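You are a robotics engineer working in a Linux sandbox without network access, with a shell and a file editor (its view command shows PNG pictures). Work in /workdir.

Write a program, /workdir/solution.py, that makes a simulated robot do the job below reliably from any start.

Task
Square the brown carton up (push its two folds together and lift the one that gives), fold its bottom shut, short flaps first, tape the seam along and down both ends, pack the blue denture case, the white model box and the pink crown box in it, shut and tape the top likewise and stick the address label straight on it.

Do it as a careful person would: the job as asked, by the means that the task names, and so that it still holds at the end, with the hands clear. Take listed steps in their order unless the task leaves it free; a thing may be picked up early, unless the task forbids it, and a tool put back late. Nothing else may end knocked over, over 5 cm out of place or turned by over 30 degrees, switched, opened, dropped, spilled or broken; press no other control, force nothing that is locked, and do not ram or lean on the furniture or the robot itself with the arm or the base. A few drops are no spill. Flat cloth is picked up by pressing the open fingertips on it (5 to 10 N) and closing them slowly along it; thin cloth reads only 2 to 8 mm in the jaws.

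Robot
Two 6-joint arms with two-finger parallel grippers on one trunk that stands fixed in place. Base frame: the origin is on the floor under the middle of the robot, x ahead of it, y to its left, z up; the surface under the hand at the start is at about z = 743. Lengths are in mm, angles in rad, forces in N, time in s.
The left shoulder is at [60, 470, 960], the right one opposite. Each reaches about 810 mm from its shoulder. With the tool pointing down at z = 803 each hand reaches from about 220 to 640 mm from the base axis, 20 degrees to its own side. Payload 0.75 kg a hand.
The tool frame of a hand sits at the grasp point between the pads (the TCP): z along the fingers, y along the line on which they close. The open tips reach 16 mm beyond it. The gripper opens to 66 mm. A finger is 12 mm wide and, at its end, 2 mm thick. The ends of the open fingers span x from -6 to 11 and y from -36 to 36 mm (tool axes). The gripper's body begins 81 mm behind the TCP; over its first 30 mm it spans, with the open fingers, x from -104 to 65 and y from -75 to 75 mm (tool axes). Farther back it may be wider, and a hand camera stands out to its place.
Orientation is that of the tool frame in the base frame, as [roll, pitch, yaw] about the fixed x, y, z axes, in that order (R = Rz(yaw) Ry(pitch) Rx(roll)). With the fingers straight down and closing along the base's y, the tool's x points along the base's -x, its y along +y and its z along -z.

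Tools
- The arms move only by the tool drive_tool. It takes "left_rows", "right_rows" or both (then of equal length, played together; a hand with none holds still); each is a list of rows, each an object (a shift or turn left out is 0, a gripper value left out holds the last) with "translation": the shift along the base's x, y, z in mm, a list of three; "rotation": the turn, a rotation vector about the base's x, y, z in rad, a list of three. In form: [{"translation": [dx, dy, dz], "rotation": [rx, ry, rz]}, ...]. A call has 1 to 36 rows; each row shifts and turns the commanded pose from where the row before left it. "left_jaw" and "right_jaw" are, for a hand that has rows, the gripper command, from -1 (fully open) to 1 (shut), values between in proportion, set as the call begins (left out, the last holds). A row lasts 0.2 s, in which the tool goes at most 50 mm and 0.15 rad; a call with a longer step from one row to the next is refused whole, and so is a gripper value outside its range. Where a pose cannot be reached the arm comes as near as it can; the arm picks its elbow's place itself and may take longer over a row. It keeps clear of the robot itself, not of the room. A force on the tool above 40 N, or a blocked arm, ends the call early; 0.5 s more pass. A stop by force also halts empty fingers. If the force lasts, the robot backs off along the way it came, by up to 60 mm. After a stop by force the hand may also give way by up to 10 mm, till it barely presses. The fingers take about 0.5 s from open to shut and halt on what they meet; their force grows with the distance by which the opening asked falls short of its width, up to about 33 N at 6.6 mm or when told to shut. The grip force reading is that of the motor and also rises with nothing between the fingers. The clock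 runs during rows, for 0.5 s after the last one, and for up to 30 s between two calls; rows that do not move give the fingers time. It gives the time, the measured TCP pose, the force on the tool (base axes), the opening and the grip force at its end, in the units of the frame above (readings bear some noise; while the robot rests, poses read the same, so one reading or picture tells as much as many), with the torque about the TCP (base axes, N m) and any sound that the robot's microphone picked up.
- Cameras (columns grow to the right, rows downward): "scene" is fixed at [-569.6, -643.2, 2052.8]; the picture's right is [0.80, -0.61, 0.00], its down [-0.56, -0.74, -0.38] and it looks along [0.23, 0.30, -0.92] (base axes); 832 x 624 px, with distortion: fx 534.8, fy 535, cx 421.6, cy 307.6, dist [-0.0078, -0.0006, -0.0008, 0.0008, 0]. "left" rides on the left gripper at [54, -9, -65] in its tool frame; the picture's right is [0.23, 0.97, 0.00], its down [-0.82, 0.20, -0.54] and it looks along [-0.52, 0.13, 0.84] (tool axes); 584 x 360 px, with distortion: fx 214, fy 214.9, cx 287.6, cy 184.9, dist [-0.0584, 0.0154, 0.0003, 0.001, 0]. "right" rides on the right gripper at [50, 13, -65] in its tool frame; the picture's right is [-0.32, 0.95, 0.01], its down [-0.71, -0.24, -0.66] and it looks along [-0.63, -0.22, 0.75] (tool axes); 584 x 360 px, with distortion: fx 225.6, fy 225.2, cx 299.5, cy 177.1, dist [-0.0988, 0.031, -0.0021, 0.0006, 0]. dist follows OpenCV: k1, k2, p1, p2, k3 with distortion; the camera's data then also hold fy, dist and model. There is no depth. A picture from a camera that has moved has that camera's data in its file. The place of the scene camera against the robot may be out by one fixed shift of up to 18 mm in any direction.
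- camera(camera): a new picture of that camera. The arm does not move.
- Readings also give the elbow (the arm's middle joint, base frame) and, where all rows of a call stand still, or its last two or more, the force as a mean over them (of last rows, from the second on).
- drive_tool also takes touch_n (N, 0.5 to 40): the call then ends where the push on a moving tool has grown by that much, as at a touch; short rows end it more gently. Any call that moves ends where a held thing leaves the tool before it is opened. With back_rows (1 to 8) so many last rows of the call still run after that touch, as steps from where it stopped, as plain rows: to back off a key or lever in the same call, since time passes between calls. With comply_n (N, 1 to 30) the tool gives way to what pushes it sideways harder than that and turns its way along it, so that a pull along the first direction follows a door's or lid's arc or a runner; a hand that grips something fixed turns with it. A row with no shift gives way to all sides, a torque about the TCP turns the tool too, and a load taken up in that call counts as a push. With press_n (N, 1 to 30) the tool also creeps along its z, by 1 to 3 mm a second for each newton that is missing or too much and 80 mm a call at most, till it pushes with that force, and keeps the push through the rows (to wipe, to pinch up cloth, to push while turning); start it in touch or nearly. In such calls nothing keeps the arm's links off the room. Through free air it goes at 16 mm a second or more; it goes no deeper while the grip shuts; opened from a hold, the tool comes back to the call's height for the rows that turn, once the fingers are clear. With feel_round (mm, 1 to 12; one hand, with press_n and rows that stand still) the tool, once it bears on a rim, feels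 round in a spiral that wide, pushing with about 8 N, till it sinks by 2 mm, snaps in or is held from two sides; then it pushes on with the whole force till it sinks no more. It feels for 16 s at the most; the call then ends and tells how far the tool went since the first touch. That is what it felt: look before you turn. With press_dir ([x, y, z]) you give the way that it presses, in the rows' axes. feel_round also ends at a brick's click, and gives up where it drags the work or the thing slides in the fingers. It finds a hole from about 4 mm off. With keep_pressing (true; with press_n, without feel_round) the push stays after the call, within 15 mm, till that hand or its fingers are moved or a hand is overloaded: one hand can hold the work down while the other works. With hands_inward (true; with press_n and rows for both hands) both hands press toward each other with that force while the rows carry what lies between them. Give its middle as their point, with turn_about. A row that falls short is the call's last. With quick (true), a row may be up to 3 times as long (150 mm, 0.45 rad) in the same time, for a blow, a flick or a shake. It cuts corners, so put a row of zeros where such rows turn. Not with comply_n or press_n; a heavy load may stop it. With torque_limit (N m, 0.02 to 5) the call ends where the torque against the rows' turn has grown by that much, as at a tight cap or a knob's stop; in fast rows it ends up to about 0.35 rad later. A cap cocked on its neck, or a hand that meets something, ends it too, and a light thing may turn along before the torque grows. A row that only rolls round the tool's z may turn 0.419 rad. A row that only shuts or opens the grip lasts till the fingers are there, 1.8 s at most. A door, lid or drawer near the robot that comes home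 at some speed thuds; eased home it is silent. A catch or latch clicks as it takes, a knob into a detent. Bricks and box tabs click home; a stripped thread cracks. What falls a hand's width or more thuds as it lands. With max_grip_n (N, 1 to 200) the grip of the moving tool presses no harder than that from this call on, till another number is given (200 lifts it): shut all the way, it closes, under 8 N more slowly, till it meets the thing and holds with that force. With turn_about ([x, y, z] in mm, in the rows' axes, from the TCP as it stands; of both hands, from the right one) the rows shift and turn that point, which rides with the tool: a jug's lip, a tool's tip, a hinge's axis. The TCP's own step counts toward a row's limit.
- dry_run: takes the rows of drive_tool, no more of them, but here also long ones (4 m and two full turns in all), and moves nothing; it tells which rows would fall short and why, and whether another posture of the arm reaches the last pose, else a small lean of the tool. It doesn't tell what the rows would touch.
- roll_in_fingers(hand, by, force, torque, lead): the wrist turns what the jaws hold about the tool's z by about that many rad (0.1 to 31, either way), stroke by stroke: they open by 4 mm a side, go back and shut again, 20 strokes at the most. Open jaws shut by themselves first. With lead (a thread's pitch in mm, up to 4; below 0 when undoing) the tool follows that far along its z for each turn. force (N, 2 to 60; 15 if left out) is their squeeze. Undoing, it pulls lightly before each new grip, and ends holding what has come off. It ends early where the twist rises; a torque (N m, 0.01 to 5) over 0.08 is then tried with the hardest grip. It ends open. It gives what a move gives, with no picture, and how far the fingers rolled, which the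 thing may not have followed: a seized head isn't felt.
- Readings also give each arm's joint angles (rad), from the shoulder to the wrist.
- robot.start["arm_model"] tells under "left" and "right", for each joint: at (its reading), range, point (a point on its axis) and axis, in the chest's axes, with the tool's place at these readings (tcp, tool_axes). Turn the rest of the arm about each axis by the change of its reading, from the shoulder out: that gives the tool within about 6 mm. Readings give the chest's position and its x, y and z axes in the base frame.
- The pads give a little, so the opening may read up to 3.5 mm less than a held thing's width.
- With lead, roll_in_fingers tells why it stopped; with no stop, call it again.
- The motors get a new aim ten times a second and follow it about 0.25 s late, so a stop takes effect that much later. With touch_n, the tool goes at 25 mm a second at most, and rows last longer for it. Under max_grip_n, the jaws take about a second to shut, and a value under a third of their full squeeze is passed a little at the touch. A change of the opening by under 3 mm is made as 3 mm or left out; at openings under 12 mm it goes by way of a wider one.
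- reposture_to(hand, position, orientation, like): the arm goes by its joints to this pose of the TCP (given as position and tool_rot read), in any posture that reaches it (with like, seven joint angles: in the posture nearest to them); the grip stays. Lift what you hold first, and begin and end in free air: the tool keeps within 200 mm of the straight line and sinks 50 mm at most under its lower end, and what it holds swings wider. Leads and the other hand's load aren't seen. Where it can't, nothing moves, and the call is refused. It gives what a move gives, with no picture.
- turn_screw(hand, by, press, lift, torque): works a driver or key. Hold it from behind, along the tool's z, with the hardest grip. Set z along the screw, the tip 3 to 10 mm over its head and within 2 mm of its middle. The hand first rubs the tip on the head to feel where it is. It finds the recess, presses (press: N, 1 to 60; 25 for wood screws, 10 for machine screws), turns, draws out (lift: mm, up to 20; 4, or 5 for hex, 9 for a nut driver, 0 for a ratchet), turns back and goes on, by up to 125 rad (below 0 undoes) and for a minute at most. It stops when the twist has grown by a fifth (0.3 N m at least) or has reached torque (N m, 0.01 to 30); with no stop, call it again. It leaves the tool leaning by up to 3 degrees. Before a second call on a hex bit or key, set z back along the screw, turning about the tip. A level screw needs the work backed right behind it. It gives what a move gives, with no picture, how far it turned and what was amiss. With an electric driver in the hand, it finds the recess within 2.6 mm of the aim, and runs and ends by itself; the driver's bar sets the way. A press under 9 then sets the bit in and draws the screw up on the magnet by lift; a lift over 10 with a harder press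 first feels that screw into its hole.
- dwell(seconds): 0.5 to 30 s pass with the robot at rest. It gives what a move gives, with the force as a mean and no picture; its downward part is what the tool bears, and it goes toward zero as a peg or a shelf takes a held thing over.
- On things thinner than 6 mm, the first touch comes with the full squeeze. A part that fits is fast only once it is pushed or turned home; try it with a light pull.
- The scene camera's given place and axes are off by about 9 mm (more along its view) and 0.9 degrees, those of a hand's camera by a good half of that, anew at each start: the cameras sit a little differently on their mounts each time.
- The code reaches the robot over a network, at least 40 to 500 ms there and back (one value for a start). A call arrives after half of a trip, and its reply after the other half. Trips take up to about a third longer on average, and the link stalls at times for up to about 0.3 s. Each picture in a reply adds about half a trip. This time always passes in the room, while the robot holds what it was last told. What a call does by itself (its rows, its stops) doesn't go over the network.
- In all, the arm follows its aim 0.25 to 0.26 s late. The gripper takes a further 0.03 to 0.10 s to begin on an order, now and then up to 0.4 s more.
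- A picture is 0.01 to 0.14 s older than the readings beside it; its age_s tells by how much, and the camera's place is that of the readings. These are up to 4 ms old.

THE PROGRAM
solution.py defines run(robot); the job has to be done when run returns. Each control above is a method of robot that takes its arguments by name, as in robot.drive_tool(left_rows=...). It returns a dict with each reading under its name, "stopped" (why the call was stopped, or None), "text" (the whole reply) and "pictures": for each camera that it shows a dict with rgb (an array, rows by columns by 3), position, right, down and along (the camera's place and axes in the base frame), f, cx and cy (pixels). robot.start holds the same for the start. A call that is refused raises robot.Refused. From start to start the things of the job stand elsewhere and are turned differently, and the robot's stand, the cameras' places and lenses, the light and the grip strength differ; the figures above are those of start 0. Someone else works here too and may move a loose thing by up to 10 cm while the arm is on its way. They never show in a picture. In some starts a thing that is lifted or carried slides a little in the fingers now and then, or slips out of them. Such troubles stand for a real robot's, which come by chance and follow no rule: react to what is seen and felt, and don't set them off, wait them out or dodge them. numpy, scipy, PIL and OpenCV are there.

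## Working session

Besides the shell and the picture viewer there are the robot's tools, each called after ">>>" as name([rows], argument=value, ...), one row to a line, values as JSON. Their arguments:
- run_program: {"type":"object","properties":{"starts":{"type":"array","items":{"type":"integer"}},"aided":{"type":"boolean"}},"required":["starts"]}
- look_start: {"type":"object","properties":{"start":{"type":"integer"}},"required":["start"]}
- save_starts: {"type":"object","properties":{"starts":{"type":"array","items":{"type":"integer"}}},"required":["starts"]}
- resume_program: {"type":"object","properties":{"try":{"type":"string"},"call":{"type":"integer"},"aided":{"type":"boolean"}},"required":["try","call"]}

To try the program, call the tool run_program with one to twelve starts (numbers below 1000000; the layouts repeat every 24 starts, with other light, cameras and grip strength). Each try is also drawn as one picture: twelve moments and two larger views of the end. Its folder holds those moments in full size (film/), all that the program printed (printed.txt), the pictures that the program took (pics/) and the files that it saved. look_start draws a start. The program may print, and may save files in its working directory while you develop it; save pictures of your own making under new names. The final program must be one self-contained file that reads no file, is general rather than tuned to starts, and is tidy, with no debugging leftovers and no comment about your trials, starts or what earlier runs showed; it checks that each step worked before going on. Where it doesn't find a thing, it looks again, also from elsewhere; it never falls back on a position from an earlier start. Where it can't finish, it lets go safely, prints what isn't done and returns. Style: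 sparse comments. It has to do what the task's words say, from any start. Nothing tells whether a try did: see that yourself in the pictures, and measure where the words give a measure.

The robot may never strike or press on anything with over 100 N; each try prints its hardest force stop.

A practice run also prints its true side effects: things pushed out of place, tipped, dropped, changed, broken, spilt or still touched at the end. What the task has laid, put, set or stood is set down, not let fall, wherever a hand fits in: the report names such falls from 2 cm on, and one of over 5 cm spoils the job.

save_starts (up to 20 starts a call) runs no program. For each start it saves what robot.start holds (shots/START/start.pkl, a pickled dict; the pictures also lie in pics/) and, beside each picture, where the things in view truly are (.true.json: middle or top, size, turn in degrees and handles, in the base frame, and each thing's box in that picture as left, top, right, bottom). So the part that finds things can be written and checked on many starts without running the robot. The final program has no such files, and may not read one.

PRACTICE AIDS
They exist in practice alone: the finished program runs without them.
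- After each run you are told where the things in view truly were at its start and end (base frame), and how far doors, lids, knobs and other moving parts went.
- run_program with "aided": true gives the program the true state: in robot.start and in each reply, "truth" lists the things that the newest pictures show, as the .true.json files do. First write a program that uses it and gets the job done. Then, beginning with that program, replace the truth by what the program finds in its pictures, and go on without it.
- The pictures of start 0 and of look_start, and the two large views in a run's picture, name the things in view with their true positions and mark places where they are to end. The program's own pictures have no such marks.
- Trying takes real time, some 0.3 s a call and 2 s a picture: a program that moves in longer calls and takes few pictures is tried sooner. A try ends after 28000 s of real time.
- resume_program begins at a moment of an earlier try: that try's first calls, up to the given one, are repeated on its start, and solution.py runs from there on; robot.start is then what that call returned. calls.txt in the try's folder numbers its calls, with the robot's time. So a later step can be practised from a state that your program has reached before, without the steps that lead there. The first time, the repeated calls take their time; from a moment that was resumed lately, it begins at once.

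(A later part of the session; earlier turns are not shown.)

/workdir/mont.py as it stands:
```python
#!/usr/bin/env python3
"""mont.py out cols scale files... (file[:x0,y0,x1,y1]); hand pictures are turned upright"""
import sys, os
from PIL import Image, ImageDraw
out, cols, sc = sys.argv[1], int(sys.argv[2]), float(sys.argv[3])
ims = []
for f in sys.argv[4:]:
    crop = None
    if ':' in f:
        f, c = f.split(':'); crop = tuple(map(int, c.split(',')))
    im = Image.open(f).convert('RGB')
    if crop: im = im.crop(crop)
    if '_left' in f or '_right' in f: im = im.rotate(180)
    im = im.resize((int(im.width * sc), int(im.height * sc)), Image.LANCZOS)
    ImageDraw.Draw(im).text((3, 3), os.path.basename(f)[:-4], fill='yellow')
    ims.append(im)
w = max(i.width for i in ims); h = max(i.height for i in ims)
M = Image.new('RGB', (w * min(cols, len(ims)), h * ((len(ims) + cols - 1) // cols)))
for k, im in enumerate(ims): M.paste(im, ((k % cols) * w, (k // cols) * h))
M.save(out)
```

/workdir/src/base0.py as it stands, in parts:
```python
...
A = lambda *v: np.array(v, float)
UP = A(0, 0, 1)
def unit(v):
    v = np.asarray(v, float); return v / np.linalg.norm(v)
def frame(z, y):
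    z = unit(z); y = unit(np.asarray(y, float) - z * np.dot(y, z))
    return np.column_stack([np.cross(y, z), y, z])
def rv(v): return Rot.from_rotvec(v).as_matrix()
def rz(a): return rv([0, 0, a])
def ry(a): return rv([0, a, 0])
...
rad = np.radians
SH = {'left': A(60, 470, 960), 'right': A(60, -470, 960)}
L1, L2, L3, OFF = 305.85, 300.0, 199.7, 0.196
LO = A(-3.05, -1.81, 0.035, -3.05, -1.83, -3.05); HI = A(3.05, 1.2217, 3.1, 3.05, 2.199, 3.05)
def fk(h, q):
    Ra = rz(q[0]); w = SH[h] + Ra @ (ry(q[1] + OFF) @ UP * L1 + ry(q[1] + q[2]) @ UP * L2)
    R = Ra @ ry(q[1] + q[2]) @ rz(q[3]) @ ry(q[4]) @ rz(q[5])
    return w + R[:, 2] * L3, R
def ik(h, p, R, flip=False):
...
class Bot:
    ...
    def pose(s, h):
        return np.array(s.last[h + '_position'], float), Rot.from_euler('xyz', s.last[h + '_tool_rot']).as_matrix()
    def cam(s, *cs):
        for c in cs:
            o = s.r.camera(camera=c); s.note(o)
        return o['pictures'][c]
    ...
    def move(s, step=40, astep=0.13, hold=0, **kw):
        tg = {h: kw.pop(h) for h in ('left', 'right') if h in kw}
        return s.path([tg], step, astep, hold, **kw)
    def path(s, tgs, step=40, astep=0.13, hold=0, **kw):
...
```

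```bash
cd /workdir; R=runs/005_start3; grep -v 'C=' $R/printed.txt | cut -c1-260 | head -40; P=$R/pics; ./mont.py v/a.png 3 1 $(ls $P/*.png | grep -v 000_ | sed 's/scene.png/scene.png:400,100,832,460/' | sed -n '4,12p')
```

```text
  l [351.6  80.  861.4] err [3.2 2.5 4.5] [-0.6  0.8  0.3] F [1.0, -1.5, 3.5] w 0.0 
  r [ 460.9 -275.3  861.5] err [-4.4 -1.2  4.8] [ 0.6  0.5 -0.2] F [-3.5, -1.6, 1.4] w 0.0 
  l [345.4  85.  781.7] err [-1.3 -0.3  3.8] [-0.6  1.1 -0.3] F [-0.1, -0.4, 3.2] w 0.0 
  r [ 463.8 -277.3  780.7] err [-5.5  0.6  4. ] [ 0.8  0.4 -0. ] F [-5.6, -0.7, 2.9] w 0.0 
  l [345.3  84.9 777.1] err [-1.4 -0.4  4.2] [-0.6  1.1 -0.3] F [0.2, -0.9, 2.0] w 0.0 
  r [ 464.  -277.   777.8] err [-5.3  0.9  6.1] [ 0.9  0.4 -0.1] F [-3.1, 0.3, 4.9] w 0.0 
  l [345.5  85.1 772.3] err [-1.2 -0.2  4.4] [-0.6  1.1 -0.3] F [0.0, -1.0, 2.8] w 0.0 
  r [ 464.6 -276.3  772.9] err [-4.7  1.6  6.2] [ 1.   0.3 -0.2] F [-4.8, -0.3, 5.3] w 0.0 
  l [345.2  84.9 767.8] err [-1.5 -0.4  4.9] [-0.6  1.1 -0.3] F [0.9, -1.0, 2.9] w 0.0 
  r [ 464.2 -276.5  767.6] err [-5.1  1.4  5.9] [1.  0.4 0. ] F [-4.6, 1.1, 3.7] w 0.0 
  l [345.2  85.2 762.6] err [-1.5 -0.1  4.7] [-0.7  1.2 -0.4] F [0.3, -1.2, 3.6] w 0.0 
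  r [ 464.6 -276.1  765. ] err [-4.7  1.8  8.3] [ 1.2  0.4 -0.1] F [-6.4, -0.4, 7.8] w 0.0 
  l [345.1  85.2 757.6] err [-1.6 -0.1  4.7] [-0.7  1.2 -0.4] F [-0.5, -1.1, 2.8] w 0.0 
  r [ 464.  -275.2  759.2] err [-5.3  2.7  7.5] [1.  0.3 0. ] F [-4.9, -0.5, 7.5] w 0.0 
  l [345.5  85.1 756.9] err [-1.2 -0.2  9. ] [-0.9  1.1 -0.4] F [-2.4, 2.8, 11.6] w 0.0 
  r [ 464.3 -275.3  759. ] err [-5.   2.6 12.3] [1.1 0.2 0. ] F [-8.6, -1.4, 14.3] w 0.0 
  l [345.8  85.  756.8] err [-0.9 -0.3 13.9] [-1.   1.2 -0.4] F [-7.7, 10.6, 24.1] w 0.0 
  r [ 466.7 -274.5  758.7] err [-2.6  3.4 17. ] [ 1.3 -0.1 -0.2] F [-10.3, -2.5, 21.7] w 0.0 
  l [346.   85.  756.7] err [-0.7 -0.3 18.8] [-1.2  1.2 -0.5] F [-9.0, 14.4, 31.9] w 0.0 
  r [ 468.6 -274.2  758.8] err [-0.7  3.7 22.1] [ 1.5 -0.5 -0.3] F [-12.0, -3.4, 25.9] w 0.0 
  l [344.   84.2 756.9] err [0. 0. 0.] [0. 0. 0.] F [-1.7, 0.4, 0.7] w 0.0 stopped in row 1 (left hand): the force on the tool passed its limit at 41 N (the readings are from after the stop); the commanded pose is now the measured one
  r [ 469.5 -273.1  759.9] err [0. 0. 0.] [0. 0. 0.] F [1.7, 1.3, 1.5] w 0.0 stopped in row 1 (left hand): the force on the tool passed its limit at 41 N (the readings are from after the stop); the commanded pose is now the measured one
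  l [345.9  82.3 758. ] err [0.7 1.9 1.1] [-0.  -0.1 -0.1] F [-5.9, 6.5, 2.5] w 0.0 
  r [ 469.3 -271.   759.8] err [ 1.3 -2.7 -0.1] [-0.  -0.3  0.2] F [1.5, -0.3, -0.3] w 0.0 
  l [348.   80.1 757.7] err [1.5 3.5 0.8] [ 0.  -0.1  0. ] F [-5.2, 6.3, 1.9] w 0.0 
  r [ 467.5 -266.4  759.9] err [ 1.1 -2.8  0. ] [-0.  -0.3  0.2] F [1.4, 0.0, 0.1] w 0.0 
  l [350.9  77.1 757.6] err [3.2 4.3 0.7] [-0.  -0.1  0.3] F [-4.0, 7.1, 2.5] w 0.0 
  r [ 466.1 -262.8  759.6] err [ 1.2 -4.  -0.3] [-0.  -0.3  0.1] F [0.7, -0.4, 0.5] w 0.0 
  l [351.8  75.9 756.8] err [ 2.9  6.9 -0.1] [0.2 0.1 0.4] F [-5.7, 7.5, 3.7] w 0.0 
  r [ 466.3 -262.8  759.4] err [ 3.  -8.7 -0.5] [-0.2 -0.2 -0.2] F [0.7, -2.8, 0.6] w 0.0 
  l [352.6  75.1 756.8] err [ 2.4  9.9 -0.1] [0.5 0.2 0.5] F [-9.1, 16.2, 10.2] w 0.0 
  r [ 466.8 -263.4  759.4] err [  5.  -14.1  -0.5] [-0.5 -0.3 -0.6] F [-1.6, -6.6, 2.7] w 0.0 
  r [ 462.9 -264.4  771.6] err [  1.8 -17.  -11.7] [-1.   1.1 -1. ] F [1.8, -5.4, -5.3] w 0.0 
  r [ 463.3 -261.3  794.5] err [  4.  -19.7 -11.6] [-1.2  1.1 -1.2] F [2.4, -4.9, -4.4] w 0.0 
  r [ 464.6 -257.   816. ] err [  8.4 -24.9 -11.4] [-1.4  0.8 -1.8] F [2.5, -7.8, -3.5] w 0.0 
  r [ 466.3 -251.5  836.5] err [ 14.3 -32.2 -10.2] [-1.7  0.6 -2.5] F [3.8, -9.7, -2.4] w 0.0 
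  r [ 469.3 -245.3  853.7] err [ 22.4 -41.8  -9.6] [-2.2  0.  -3.4] F [5.5, -14.1, -0.4] w 0.0 
  r [ 472.8 -238.7  869.4] err [ 31.9 -53.6  -7.4] [-2.5 -0.6 -4.7] F [5.2, -17.3, 1.5] w 0.0 
  r [ 479.2 -233.   881.1] err [0. 0. 0.] [0. 0. 0.] F [3.7, 2.2, 0.9] w 0.0 stopped in row 3 (right hand): the arm was blocked (hand on something outside); the commanded pose is now the measured one
  r [ 480.8 -226.3  890.6] err [0. 0. 0.] [0. 0. 0.] F [3.8, 2.2, 1.4] w 0.0 stopped in row 11 (right hand): the arm was blocked (hand on something outside); the commanded pose is now the measured one
```

View /workdir/v/a.png

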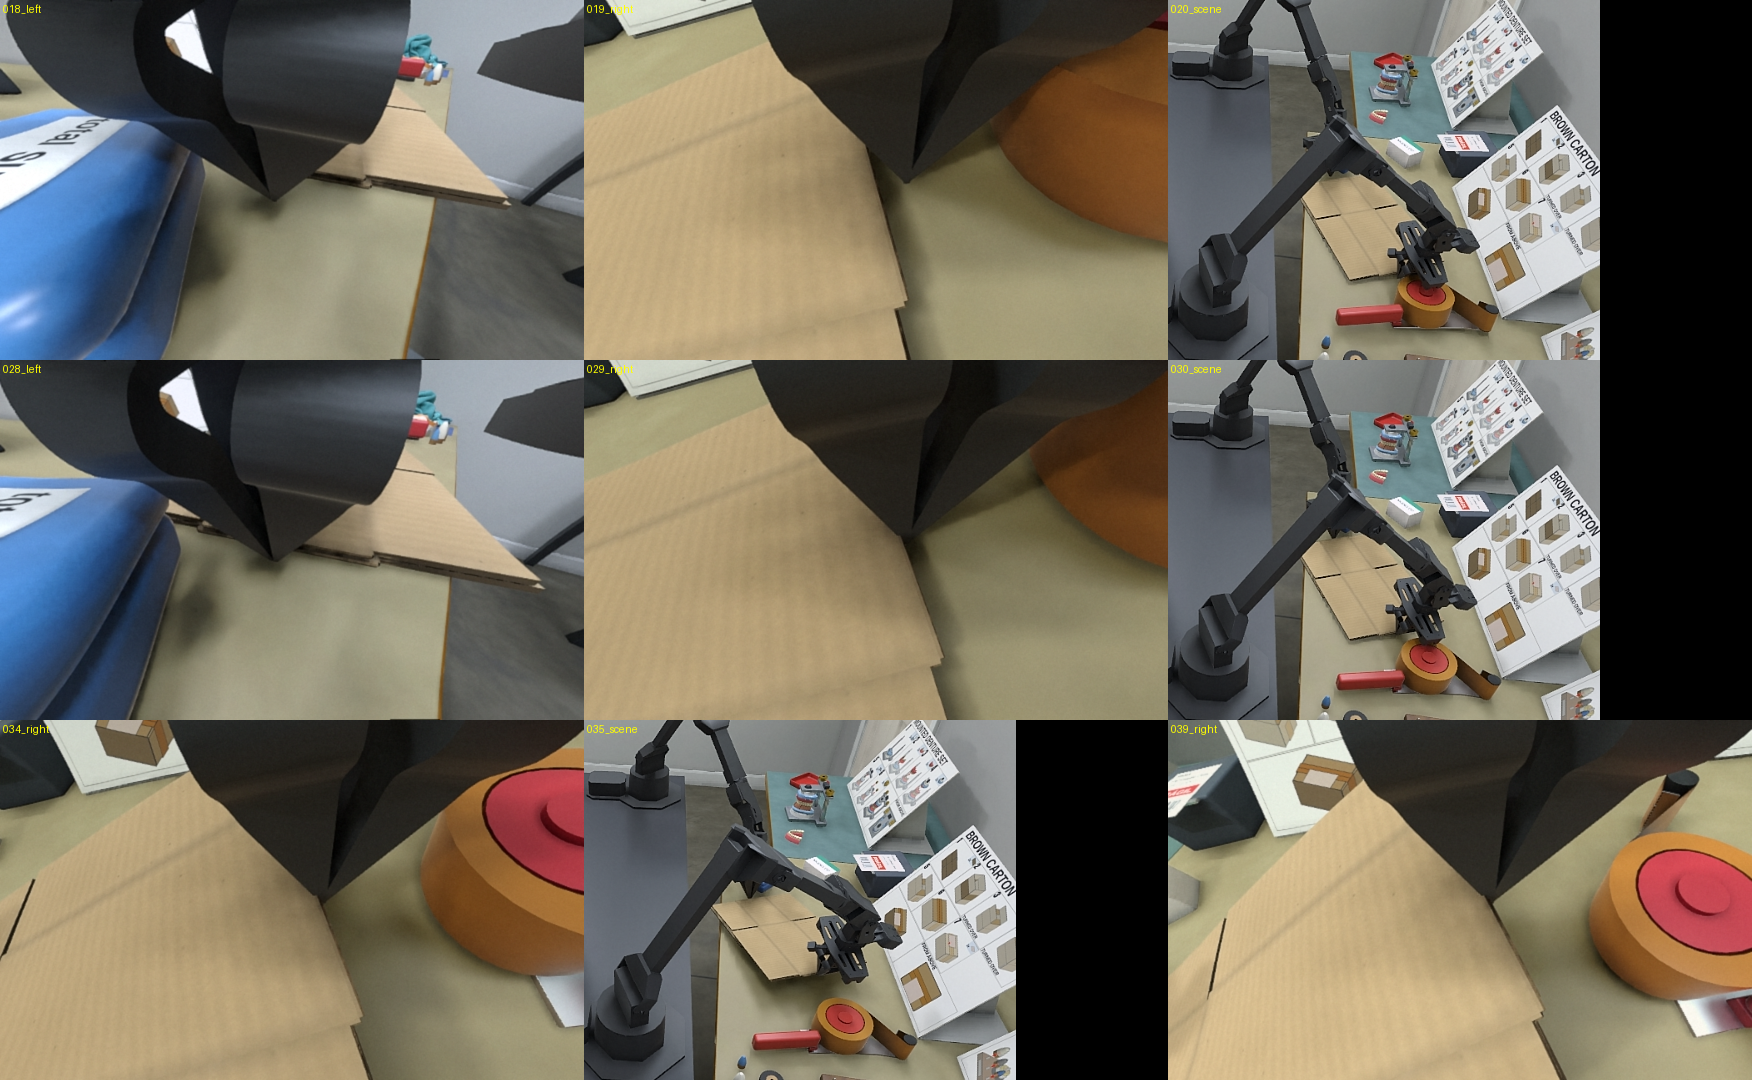

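```bash
cd /workdir; cat > exp/e4.py <<'E'
def run(robot):
    b = Bot(robot); b.verbose=False
    rng=np.random.default_rng(int(robot.start['left_position'][0]*10))
    log=[];pics=[]
    i=b.T['brown carton inside']; c=A(*i['top'])+rz(rad(i['yaw']))@A(70,40,-74)
    park={'left':(A(330,420,1000),frame([0,0,-1],[0,1,0])),'right':(A(330,-560,1000),frame([0,0,-1],[0,1,0]))}
    b.move(**park)
    pics.append(('scene',None,b.cam('scene'),None))
    for h,sg in (('left',1),('right',-1)):
        k=0
        while k<22:
            p=c+A(rng.uniform(-150,130),sg*rng.uniform(-60,330),rng.uniform(150,330))
            t=c+A(rng.uniform(-40,100),sg*rng.uniform(-40,130),0)
            d=unit(t-p); r=unit((p-SH[h])*A(1,1,0))
            y=rz(rng.uniform(-1.0,1.0))@np.cross(UP,r)
            R=frame(d,y)@ry(rng.uniform(0.1,0.5))
            q,dd=ik(h,p,R)
            if dd>585 or p[0]<240 or not((q>LO+.1).all() and (q<HI-.05).all()) or q[4]<0.4 or abs(q[3])>1.6: continue
            k+=1
            for j in range(4):
                q0=b.q(h)
                b.move(**{h:fk(h,q)},hold=1)
                log.append((h,q0,q.copy(),b.q(h),b.last[h+'_wrist_force'],b.last['stopped']))
                if j==0: pics.append((h,b.q(h),b.cam(h),b.pose(h)))
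                q=np.minimum(q+rng.uniform(-1,1,6)*A(.03,.03,.03,.1,.05,.05),HI-.01)
        b.move(**{h:park[h]})
    pickle.dump((log,pics,b.T,robot.start['arm_model']),open('log.pkl','wb'))
E
cat src/base0.py exp/e4.py > solution.py
```

```text
(no output)
```

>>> run_program(starts=[3,0,9], aided=true)

```text
start 3: the program ran to its end; ended at 269 s after 224 calls; force stops 0; side effects: none; picture: runs/006_start3/film.png
truly, at the start (base frame, mm): brown carton middle [384.0, -32.0, 743.0], turned -72.0 degrees; blue denture case middle [373.0, 136.0, 761.0], turned 132.0 degrees; brown carton inside top [347.0, -44.0, 815.0], turned -72.0 degrees; white model box middle [559.0, 181.0, 765.0], turned -59.0 degrees; pink crown box middle [458.0, 172.0, 754.0], turned 147.0 degrees; address label middle [696.0, 163.0, 816.0], turned -87.0 degrees; brown carton back bottom flap middle [351.0, -190.0, 752.0], turned to 0.0 degrees (shut 90.0, open 0.0); brown carton front bottom flap middle [307.0, -57.0, 743.0], turned to 0.0 degrees (shut 90.0, open 0.0); brown carton left bottom flap middle [301.0, -28.0, 749.0], turned to 0.0 degrees (shut 90.0, open 0.0); brown carton back wall middle [428.0, -164.0, 752.0], turned to 178.0 degrees (shut 90.0, open 0.0); brown carton left wall middle [375.0, -3.0, 749.0], turned to 2.0 degrees (shut 90.0, open 0.0); brown carton right bottom flap middle [365.0, -217.0, 745.0], turned to -0.0 degrees (shut 90.0, open 0.0); brown carton left top flap middle [448.0, 21.0, 749.0], turned to 0.0 degrees (shut 90.0, open 0.0); brown carton right wall middle [438.0, -193.0, 745.0], turned to 2.0 degrees (shut 90.0, open 0.0); brown carton back top flap middle [506.0, -139.0, 752.0], turned to 0.0 degrees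 (shut 90.0, open 0.0); brown carton front top flap middle [461.0, -6.0, 743.0], turned to 0.0 degrees (shut 90.0, open 0.0)
truly, at the end (base frame, mm): brown carton middle [384.0, -32.0, 743.0], turned -72.0 degrees; blue denture case middle [373.0, 136.0, 761.0], turned 132.0 degrees; brown carton inside top [347.0, -44.0, 815.0], turned -72.0 degrees; white model box middle [559.0, 181.0, 765.0], turned -59.0 degrees; pink crown box middle [458.0, 172.0, 754.0], turned 147.0 degrees; address label middle [696.0, 163.0, 816.0], turned -87.0 degrees; white felt cone middle [271.0, -507.0, 764.0], turned 79.0 degrees; grey felt cone middle [259.0, -577.0, 761.0], turned 109.0 degrees; yellow mop wheel middle [373.0, -563.0, 747.0], turned 106.0 degrees; black brush wheel middle [336.0, -494.0, 747.0], turned 99.0 degrees; blue felt cone middle [282.0, -459.0, 757.0], turned 76.0 degrees; orange towel middle [396.0, -703.0, 762.0], its own corners [[364.0, -622.0, 783.0], [294.0, -723.0, 766.0], [507.0, -807.0, 769.0], [522.0, -649.0, 748.0]], 36% lying open; steel tray middle [401.0, -703.0, 752.0], turned -95.0 degrees; blue upper cast middle [569.0, 527.0, 833.0], turned -91.0 degrees; new pink lower denture middle [523.0, 392.0, 751.0], turned -110.0 degrees; pink upper denture middle [564.0, 527.0, 808.0], turned -90.0 degrees
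truly, parts that move: brown carton back bottom flap turns from 90 (shut) to 0 (open) degrees: 0 at the start, 0 to 0 on the way, 0 at the end; brown carton front bottom flap turns from 90 (shut) to 0 (open) degrees: 0 at the start, 0 to 0 on the way, 0 at the end; brown carton left bottom flap turns from 90 (shut) to 0 (open) degrees: 0 at the start, 0 to 0 on the way, 0 at the end; brown carton back wall turns from 90 (shut) to 0 (open) degrees: 178 at the start, 178 to 178 on the way, 178 at the end; brown carton left wall turns from 90 (shut) to 0 (open) degrees: 2 at the start, 2 to 2 on the way, 2 at the end; brown carton right bottom flap turns from 90 (shut) to 0 (open) degrees: -0 at the start, -0 to -0 on the way, -0 at the end; brown carton left top flap turns from 90 (shut) to 0 (open) degrees: 0 at the start, 0 to 0 on the way, 0 at the end; brown carton right wall turns from 90 (shut) to 0 (open) degrees: 2 at the start, 2 to 2 on the way, 2 at the end

start 0: the program ran to its end; ended at 285 s after 224 calls; force stops 0; side effects: none; picture: runs/006_start0/film.png
truly, at the start (base frame, mm): brown carton middle [358.0, -178.0, 745.0], turned -73.0 degrees; blue denture case middle [456.0, 15.0, 762.0], turned -166.0 degrees; brown carton inside top [320.0, -190.0, 817.0], turned -73.0 degrees; white model box middle [444.0, 138.0, 767.0], turned 128.0 degrees; pink crown box middle [596.0, -65.0, 756.0], turned -136.0 degrees; address label middle [598.0, 67.0, 819.0], turned -82.0 degrees; brown carton back wall middle [400.0, -312.0, 754.0], turned to 178.0 degrees (shut 90.0, open 0.0); brown carton back top flap middle [477.0, -288.0, 754.0], turned to 0.0 degrees (shut 90.0, open 0.0); brown carton back bottom flap middle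 [322.0, -336.0, 754.0], turned to 0.0 degrees (shut 90.0, open 0.0); new pink lower denture middle [413.0, 259.0, 753.0], turned -132.0 degrees; brown carton front top flap middle [436.0, -154.0, 745.0], turned to 0.0 degrees (shut 90.0, open 0.0); brown carton left top flap middle [423.0, -126.0, 751.0], turned to 0.0 degrees (shut 90.0, open 0.0); brown carton left wall middle [349.0, -149.0, 751.0], turned to 2.0 degrees (shut 90.0, open 0.0); red tape gun middle [528.0, -452.0, 772.0], turned 18.0 degrees; brown carton front bottom flap middle [281.0, -202.0, 745.0], turned to 0.0 degrees (shut 90.0, open 0.0); brown carton left bottom flap middle [275.0, -172.0, 751.0], turned to 0.0 degrees (shut 90.0, open 0.0)
truly, at the end (base frame, mm): brown carton middle [358.0, -178.0, 745.0], turned -73.0 degrees; blue denture case middle [456.0, 15.0, 762.0], turned -166.0 degrees; brown carton inside top [320.0, -190.0, 817.0], turned -73.0 degrees; white model box middle [444.0, 138.0, 767.0], turned 128.0 degrees; pink crown box middle [596.0, -65.0, 756.0], turned -136.0 degrees; address label middle [598.0, 67.0, 819.0], turned -82.0 degrees; blue upper cast middle [443.0, 429.0, 836.0], turned -91.0 degrees; articulator top plate middle [465.0, 429.0, 854.0], turned -91.0 degrees; pink upper denture middle [438.0, 429.0, 811.0], turned -91.0 degrees; brass thumb nut middle [497.0, 379.0, 859.0], turned -91.0 degrees; brass thumb nut middle [498.0, 478.0, 859.0], turned -91.0 degrees; cracked brown lower denture middle [438.0, 429.0, 792.0], turned -91.0 degrees; blue felt cone middle [315.0, -619.0, 760.0], turned 55.0 degrees; black brush wheel middle [372.0, -594.0, 749.0], turned 143.0 degrees; white felt cone middle [372.0, -662.0, 767.0], turned 87.0 degrees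; articulator frame middle [455.0, 429.0, 803.0], turned -91.0 degrees
truly, parts that move: brown carton back wall turns from 90 (shut) to 0 (open) degrees: 178 at the start, 178 to 178 on the way, 178 at the end; brown carton back top flap turns from 90 (shut) to 0 (open) degrees: 0 at the start, 0 to 0 on the way, 0 at the end; brown carton back bottom flap turns from 90 (shut) to 0 (open) degrees: 0 at the start, 0 to 0 on the way, 0 at the end; brown carton front top flap turns from 90 (shut) to 0 (open) degrees: 0 at the start, 0 to 0 on the way, 0 at the end; brown carton left top flap turns from 90 (shut) to 0 (open) degrees: 0 at the start, 0 to 0 on the way, 0 at the end; brown carton left wall turns from 90 (shut) to 0 (open) degrees: 2 at the start, 2 to 2 on the way, 2 at the end; brown carton front bottom flap turns from 90 (shut) to 0 (open) degrees: 0 at the start, 0 to 0 on the way, 0 at the end; brown carton left bottom flap turns from 90 (shut) to 0 (open) degrees: 0 at the start, 0 to 0 on the way, 0 at the end

start 9: the program ran to its end; ended at 261 s after 224 calls; force stops 0; side effects: none; picture: runs/006_start9/film.png
truly, at the start (base frame, mm): brown carton middle [402.0, -114.0, 751.0], turned -24.0 degrees; blue denture case middle [553.0, 39.0, 770.0], turned -166.0 degrees; brown carton inside top [386.0, -150.0, 823.0], turned -24.0 degrees; white model box middle [387.0, 162.0, 773.0], turned 4.0 degrees; pink crown box middle [563.0, 177.0, 762.0], turned 41.0 degrees; address label middle [669.0, 135.0, 825.0], turned -97.0 degrees; brown carton left top flap middle [406.0, -31.0, 758.0], turned to 0.0 degrees (shut 90.0, open 0.0); brown carton front top flap middle [435.0, -40.0, 751.0], turned to 0.0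 degrees (shut 90.0, open 0.0); brown carton left bottom flap middle [343.0, -173.0, 758.0], turned to 0.0 degrees (shut 90.0, open 0.0); brown carton left wall middle [374.0, -102.0, 758.0], turned to 2.0 degrees (shut 90.0, open 0.0); brown carton front bottom flap middle [369.0, -189.0, 751.0], turned to 0.0 degrees (shut 90.0, open 0.0); new pink lower denture middle [565.0, 329.0, 759.0], turned -122.0 degrees; brown carton back top flap middle [563.0, -97.0, 760.0], turned to 0.0 degrees (shut 90.0, open 0.0); brown carton back bottom flap middle [496.0, -246.0, 760.0], turned to 0.0 degrees (shut 90.0, open 0.0); brown carton back wall middle [529.0, -171.0, 760.0], turned to 178.0 degrees (shut 90.0, open 0.0); brass thumb nut middle [599.0, 418.0, 863.0], turned -157.0 degrees
truly, at the end (base frame, mm): brown carton middle [402.0, -114.0, 751.0], turned -24.0 degrees; blue denture case middle [553.0, 39.0, 770.0], turned -166.0 degrees; brown carton inside top [386.0, -150.0, 823.0], turned -24.0 degrees; white model box middle [387.0, 162.0, 773.0], turned 4.0 degrees; pink crown box middle [563.0, 177.0, 762.0], turned 41.0 degrees; address label middle [669.0, 135.0, 825.0], turned -97.0 degrees; blue felt cone middle [304.0, -529.0, 767.0], turned 99.0 degrees; grey felt cone middle [254.0, -582.0, 771.0], turned 80.0 degrees; yellow mop wheel middle [322.0, -584.0, 756.0], turned 80.0 degrees; black brush wheel middle [367.0, -532.0, 756.0], turned 89.0 degrees; white felt cone middle [230.0, -523.0, 775.0], turned 98.0 degrees; orange towel middle [352.0, -730.0, 771.0], its own corners [[264.0, -680.0, 787.0], [229.0, -752.0, 798.0], [459.0, -829.0, 811.0], [497.0, -649.0, 791.0]], 38% lying open; brass thumb nut middle [599.0, 418.0, 863.0], turned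 -157.0 degrees; steel tray middle [353.0, -731.0, 760.0], turned -100.0 degrees; white felt wheel middle [531.0, -516.0, 756.0], turned 93.0 degrees; articulator top plate middle [631.0, 466.0, 859.0], turned -157.0 degrees
truly, parts that move: brown carton left top flap turns from 90 (shut) to 0 (open) degrees: 0 at the start, 0 to 0 on the way, 0 at the end; brown carton front top flap turns from 90 (shut) to 0 (open) degrees: 0 at the start, 0 to 0 on the way, 0 at the end; brown carton left bottom flap turns from 90 (shut) to 0 (open) degrees: 0 at the start, 0 to 0 on the way, 0 at the end; brown carton left wall turns from 90 (shut) to 0 (open) degrees: 2 at the start, 2 to 2 on the way, 2 at the end; brown carton front bottom flap turns from 90 (shut) to 0 (open) degrees: 0 at the start, 0 to 0 on the way, 0 at the end; brown carton back top flap turns from 90 (shut) to 0 (open) degrees: 0 at the start, 0 to 0 on the way, 0 at the end; brown carton back bottom flap turns from 90 (shut) to 0 (open) degrees: 0 at the start, 0 to 0 on the way, 0 at the end; brown carton back wall turns from 90 (shut) to 0 (open) degrees: 178 at the start, 178 to 178 on the way, 178 at the end
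```

```bash
cd /workdir; ls runs runs/*start9
```

```text
runs:
003_start0
004_start0
005_start3
006_start0
006_start3
006_start9

runs/006_start9:
calls.txt
film
film.png
log.pkl
pics
printed.txt
solution.py
```

```bash
cd /workdir; cat > plot.py <<'E'
import numpy as np, cv2
def panel(series, title='', w=400, h=300, lim=None):
    im=np.full((h,w,3),255,np.uint8)
    xs=np.concatenate([np.asarray(s[0],float) for s in series]); ys=np.concatenate([np.asarray(s[1],float) for s in series])
    x0,x1,y0,y1=lim or (xs.min(),xs.max(),ys.min(),ys.max())
    f=lambda x,y:(int(10+(x-x0)/(x1-x0+1e-9)*(w-20)),int(h-10-(y-y0)/(y1-y0+1e-9)*(h-35)))
    cv2.line(im,f(x0,0),f(x1,0),(200,200,200));cv2.line(im,f(0,y0),f(0,y1),(200,200,200))
    cols=[(200,0,0),(0,0,220),(0,150,0),(0,150,200),(150,0,150),(0,0,0)]
    for k,s in enumerate(series):
        for x,y in zip(*s): cv2.circle(im,f(x,y),2,cols[k%6],-1)
    cv2.putText(im,'%s x[%.3g,%.3g] y[%.3g,%.3g]'%(title,x0,x1,y0,y1),(3,14),0,0.45,(0,0,0))
    cv2.rectangle(im,(0,0),(w-1,h-1),(0,0,0))
    return im
def grid(ps,cols,out):
    ps=list(ps)
    while len(ps)%cols: ps.append(np.zeros_like(ps[0]))
    cv2.imwrite(out,np.vstack([np.hstack(ps[i:i+cols]) for i in range(0,len(ps),cols)]))
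E
cat > an1.py <<'E'
import sys; sys.path.insert(0,'src')
from base0 import *
from plot import *
D={s:pickle.load(open(f'runs/006_start{s}/log.pkl','rb')) for s in (3,0,9)}
ps=[]
for j in range(6):
    ser=[]
    for s in D:
        for h in ('left','right'):
            L=[l for l in D[s][0] if l[0]==h]
            ser.append(([np.clip(np.degrees(l[2][j]-l[1][j]),-8,8) for l in L],[np.degrees(l[3][j]-l[2][j]) for l in L]))
    ps.append(panel(ser,'j%d'%j,500,400))
grid(ps,3,'v/a.png')
print([l[5] for s in D for l in D[s][0] if l[5]])
E
python3 an1.py
```

```text
[]
```

View /workdir/v/a.png

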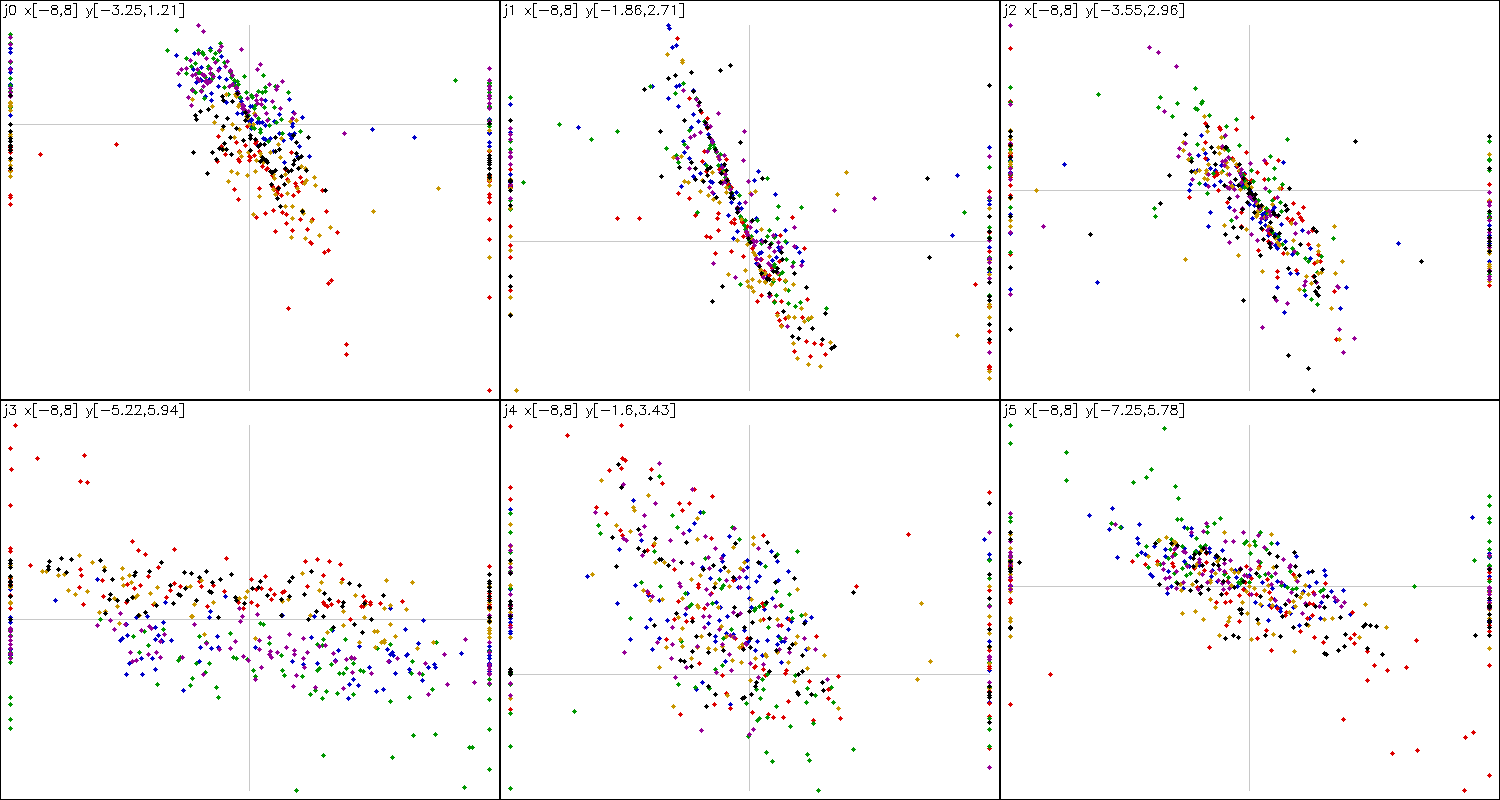

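```bash
cd /workdir; cat > an1.py <<'E'
import sys; sys.path.insert(0,'src')
from base0 import *
from plot import *
from scipy.optimize import least_squares
np.set_printoptions(precision=2)
D={s:pickle.load(open(f'runs/006_start{s}/log.pkl','rb')) for s in (3,0,9)}
def jac(h,q):
    p,R=fk(h,q);J=np.zeros((6,6))
    for j in range(6):
        d=np.zeros(6);d[j]=1e-5;p2,R2=fk(h,q+d)
        J[:3,j]=(p2-p)/1e-5/1000;J[3:,j]=Rot.from_matrix(R2@R.T).as_rotvec()/1e-5
    return J
def gfeat(h,q):
    # gradient of heights of: elbow dir(2), forearm dir, tool z, tool x
    def H(q):
        R=fk(h,q)[1]
        return A(np.cos(q[1]+OFF),np.cos(q[1]+q[2]),R[2,2],R[2,0])
    return np.array([(H(q+1e-5*np.eye(6)[j])-H(q))/1e-5 for j in range(6)])
ser=[[] for j in range(12)]
for s in D:
  for h in ('left','right'):
    L=[l for l in D[s][0] if l[0]==h]
    P=[fk(h,l[2]) for l in L]; G=np.array([gfeat(h,l[3]) for l in L]); Q=np.array([l[3] for l in L]); Q0=np.array([l[1] for l in L])
    def model(x):
        qc=np.array([ik(h,p+x[:3],R@rv(x[3:6]))[0] for p,R in P])
        eq=qc-(G@A(x[6],x[7],1,x[8]))*np.r_[0,x[9:14]]
        return eq,np.clip(Q0,eq-x[14:20],eq+x[14:20])
    r=least_squares(lambda x:np.degrees(model(x)[1]-Q).ravel(),np.r_[np.zeros(6),5,3,0,np.ones(5)*.005,np.ones(6)*.005],loss='soft_l1',f_scale=.1,x_scale='jac',max_nfev=40)
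    x=r.x;print(s,h,x[:3],np.degrees(x[3:6]),x[6:9],np.degrees(x[9:14]),np.degrees(x[14:]),'res',r.fun.reshape(-1,6).std(0))
    eq,m=model(x)
    for j in range(6):
        ser[j].append((np.clip(np.degrees(eq-Q0)[:,j],-5,5),np.degrees(Q-eq)[:,j]))
        ser[6+j].append((np.arange(len(Q)),np.degrees(Q-m)[:,j]))
grid([panel(ser[j],'j%d'%j,450,250) for j in range(12)],3,'v/a.png')
E
python3 an1.py
```

```text
3 left [ 1.96 -3.69  6.69] [ 0.91 -0.78 -0.04] [287.    -5.62   0.1 ] [ 0.   -0.19  0.5   0.65  0.94] [0.26 0.68 0.52 0.14 0.08 0.31] res [0.14 0.18 0.25 0.19 0.19 0.23]
3 right [ 0.08 -1.66  9.77] [-1.16 -0.93 -0.12] [9.01 5.23 0.  ] [  0.11   0.09   0.52   0.32 -51.19] [0.27 0.63 0.37 0.19 0.15 0.31] res [0.17 0.17 0.23 0.2  0.21 0.27]
0 left [ 0.44 -0.82  8.11] [ 1.14 -0.84  0.07] [-132.91    1.52    0.  ] [-0.01  0.39  0.36  0.36  3.28] [0.17 0.79 0.52 0.11 0.12 0.3 ] res [0.11 0.21 0.28 0.2  0.26 0.3 ]
0 right [ 0.79 -0.16  8.34] [-0.49 -1.02  0.01] [-162.25    1.57    0.25] [-0.01  0.31  0.5  -0.01 -1.49] [0.21 0.67 0.54 0.18 0.11 0.37] res [0.15 0.28 0.25 0.15 0.2  0.27]
9 left [0.33 0.02 9.57] [ 0.94 -0.8   0.04] [2.01 5.19 0.  ] [  0.18   0.09   0.5    0.31 -38.46] [0.16 0.61 0.48 0.18 0.1  0.32] res [0.12 0.24 0.25 0.17 0.18 0.22]
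9 right [0.91 0.46 9.17] [-1.01 -0.74 -0.14] [9.36 1.75 0.02] [ 0.14  0.34  0.46  0.09 -8.76] [0.18 0.71 0.48 0.21 0.12 0.27] res [0.15 0.35 0.29 0.15 0.22 0.23]
```

View /workdir/v/a.png

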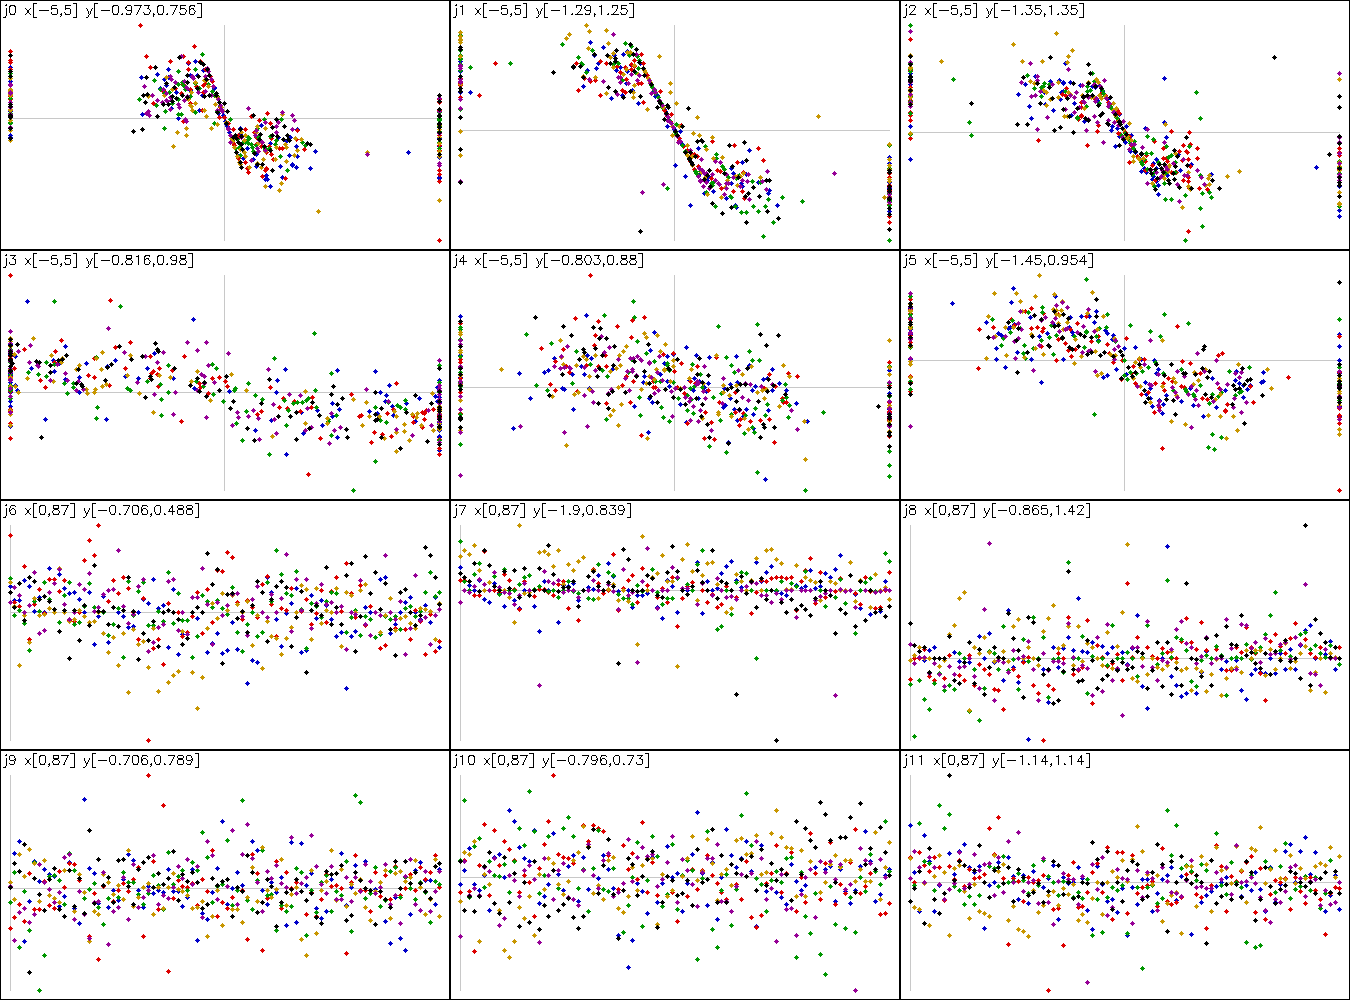

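```bash
cd /workdir; cat > an2.py <<'E'
import sys; sys.path.insert(0,'src')
from base0 import *
import scipy.sparse as sp, scipy.sparse.linalg as spl
from scipy.sparse.csgraph import connected_components
def K(p): return np.array([[p['f'],0,p['cx']],[0,p['fy'],p['cy']],[0,0,1]])
def camR(p):
    R=np.column_stack([p['right'],p['down'],p['along']]); u,_,v=np.linalg.svd(R); return u@v
def tracks(pics):
    sift=cv2.SIFT_create(contrastThreshold=0.012,enable_precise_upscale=True)
    masks={}
    for h in('left','right'):
        st=np.array([p[2]['rgb'].max(2) for p in pics if p[0]==h]); masks[h]=cv2.erode((np.percentile(st,75,axis=0)>95).astype(np.uint8),np.ones((11,11)))
    F=[]
    for h,q,p,_ in pics:
        k,d=sift.detectAndCompute(cv2.cvtColor(p['rgb'],cv2.COLOR_RGB2GRAY),masks.get(h))
        d=np.sqrt(d/d.sum(1,keepdims=True))
        uv=cv2.undistortPointsIter(np.float64([x.pt for x in k])[:,None],K(p),p['dist'],None,None,(3,30,1e-8))[:,0]
        r=np.c_[uv,np.ones(len(uv))]; r/=np.linalg.norm(r,axis=1,keepdims=True)
        F.append((uv,d,r@camR(p).T))
    off=np.cumsum([0]+[len(f[0]) for f in F]);E=[]
    for i in range(len(F)):
        for j in range(i):
            b=unit(pics[i][2]['position']-pics[j][2]['position'])
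            n=np.cross(F[i][2],b); n/=np.linalg.norm(n,axis=1,keepdims=True)
            S=F[i][1]@F[j][1].T*(abs(n@F[j][2].T)<0.12)
            a=S.argmax(1); s=np.sort(S,1)[:,-2:]; dd=np.sqrt(np.maximum(2-2*s,0))
            ok=(dd[:,1]<0.75*dd[:,0])&(S.argmax(0)[a]==np.arange(len(a)))&(dd[:,1]<0.5)
            I=np.nonzero(ok)[0];J=a[ok]
            if len(I)<15: continue
            _,m=cv2.findEssentialMat(F[i][0][I],F[j][0][J],np.eye(3),cv2.RANSAC,0.999,1/220)
            m=m.ravel()>0
            if m.sum()>=14: E.append(np.c_[I[m]+off[i],J[m]+off[j]])
    E=np.vstack(E);n=off[-1]
    _,lab=connected_components(sp.coo_matrix((np.ones(len(E)),E.T),(n,n)),directed=False)
    cam=np.repeat(np.arange(len(F)),np.diff(off));uv=np.vstack([f[0] for f in F]);ray=np.vstack([f[2] for f in F])
    C=np.array([p[2]['position'] for p in pics]);X=[];obs=[]
    for l in np.nonzero(np.bincount(lab)>=3)[0]:
        I=np.nonzero(lab==l)[0]
        if len(set(cam[I]))<0.8*len(I): continue
        M=np.eye(3)-ray[I][:,:,None]*ray[I][:,None]
        x=np.linalg.solve(M.sum(0),np.einsum('nij,nj->i',M,C[cam[I]]))
        d=x-C[cam[I]]; dn=np.linalg.norm(d,axis=1)
        if ((d*ray[I]).sum(1)/dn).min()<np.cos(0.12) or dn.min()>1200 or dn.min()<80: continue
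        obs+=[(cam[i],len(X),*uv[i]) for i in I];X.append(x)
    return np.array(X),np.array(obs)
def skew(v):
    z=np.zeros(len(v));return np.stack([z,-v[:,2],v[:,1],v[:,2],z,-v[:,0],-v[:,1],v[:,0],z],1).reshape(-1,3,3)
def ba(posefn,x,sig,X,obs,it=20):
    ci=obs[:,0].astype(int);pi=obs[:,1].astype(int);X=X.copy();X0=X.copy();x=x.copy();n=len(obs)
    for k in range(it):
        C,R=posefn(x);Dp=np.zeros((len(C),6,len(x)))
        for j in range(len(x)):
            x2=x.copy();x2[j]+=sig[j]*1e-3;C2,R2=posefn(x2)
            Dp[:,:3,j]=(C2-C)*1e3;Dp[:,3:,j]=Rot.from_matrix(R2@R.transpose(0,2,1)).as_rotvec()*1e3
        d=X[pi]-C[ci];c=np.einsum('nij,ni->nj',R[ci],d);u=c[:,:2]/c[:,2:];r=(u-obs[:,2:])*220
        e=np.linalg.norm(r,axis=1);sc=max(0.5,10*0.6**k);w=1/np.sqrt(1+(e/sc)**2)/sc
        P=np.zeros((n,2,3));P[:,0,0]=P[:,1,1]=1;P[:,:,2]=-u;P=P*(220*w/c[:,2])[:,None,None]@R[ci].transpose(0,2,1)
        Jc=np.concatenate([-P,P@skew(d)],2)
        Jc=sp.bsr_matrix((Jc,ci,np.arange(n+1)),shape=(2*n,6*len(C))).tocsr()
        Jp=sp.bsr_matrix((P,pi,np.arange(n+1)),shape=(2*n,3*len(X))).tocsr()
        V=np.zeros((len(X),3,3));np.add.at(V,pi,P.transpose(0,2,1)@P);V=np.linalg.inv(V+np.eye(3)*1e-4)
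        V=sp.bsr_matrix((V,np.arange(len(X)),np.arange(len(X)+1))).tocsr()
        rw=(r*w[:,None]).ravel();W=Jc.T@Jp;Dp=Dp.reshape(-1,len(x))
        H=Dp.T@(Jc.T@Jc-W@V@W.T).toarray()@Dp+np.eye(len(x));g=Dp.T@(Jc.T@rw-W@(V@(Jp.T@rw)))+x/sig
        dx=-np.linalg.solve(H,g);x+=dx*sig;X-=(V@(Jp.T@rw+W.T@(Dp@dx))).reshape(-1,3)
    return x,X,e,np.sqrt(np.diag(np.linalg.inv(H)))*sig
if __name__=='__main__':
  for s in (3,0,9):
    pics=pickle.load(open(f'runs/006_start{s}/log.pkl','rb'))[1]
    X,obs=tracks(pics);print(len(X),len(obs),np.bincount(obs[:,0].astype(int)))
    C0=np.array([p[2]['position'] for p in pics]);R0=np.array([camR(p[2]) for p in pics])
    def free(x):
        x=x.reshape(-1,6);return C0+x[:,:3],Rot.from_rotvec(x[:,3:]).as_matrix()@R0
    x,X2,e,sd=ba(free,np.zeros(6*len(pics)),np.tile([8,8,8,.06,.06,.06],len(pics)),X,obs)
    print('median',np.median(e),(e<1).mean())
    pickle.dump((X2,obs,e,x,sd),open(f'v/ba{s}.pkl','wb'))
    x=x.reshape(-1,6)
    for sl in (slice(1,23),slice(23,45)): print(x[sl,:3].mean(0),x[sl,:3].std(0),np.degrees(x[sl,3:].mean(0)),np.degrees(x[sl,3:].std(0)))
E
time python3 an2.py
```

```text
1496 9471 [154 266 193 200 166 314 300 243 284 216 326 217 145 228 317 247 221 165 225 236 229 216 265 172 222 188 136 258 210  65 247 133 230 233  65 172 291 124 267
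 100 295 191 139 140 220]
median 0.30487392076878506 0.8137472283813747
[-0.4 -0.6  2. ] [1.9 1.8 1.4] [-1.2 -0.2  1.3] [0.6 0.2 0.5]
[ 0.6  0.8 -1.9] [1.7 2.7 1.8] [-2.1  0.8 -1.6] [1.  2.  1.1]
1557 10155 [132 322 303 147 277 311 279 180 343 232 228 134 362 371 264 258 247 242 218 316 217 302 292 201 242  45 144 281 224 196 206 213 209 314  51 272 204 130 286
 207 113 140 154 125 221]
median 0.31177100961201965 0.8244214672575086
[-1.8 -0.1 -0.9] [1.8 0.9 1. ] [-0.1  0.1  1.2] [0.4 0.3 0.2]
[2.  0.2 1. ] [3.2 3.1 3.7] [ 2.1  1.5 -5.1] [0.9 0.8 0.7]
1689 10433 [203 267 314 355 283 290 338 139 302 147 276 257 250 121 371 270 229 278 273 259 243 246 394 169 151 271 149 225 173 206  64 270 105 122 216 224 130 246 172
 265 233 296 278 137 226]
median 0.30699870464164747 0.8275663759225534
[-0.3  0.5 -1.3] [1.6 2.3 1.2] [ 1.5 -0.3 -1. ] [0.3 0.4 0.5]
[-0.1 -0.5  1.8] [2.2 2.8 2.2] [-0.7 -0.6 -0.3] [0.9 0.9 0.6]
real	1m7.262s
user	2m5.807s
sys	0m1.616s
```

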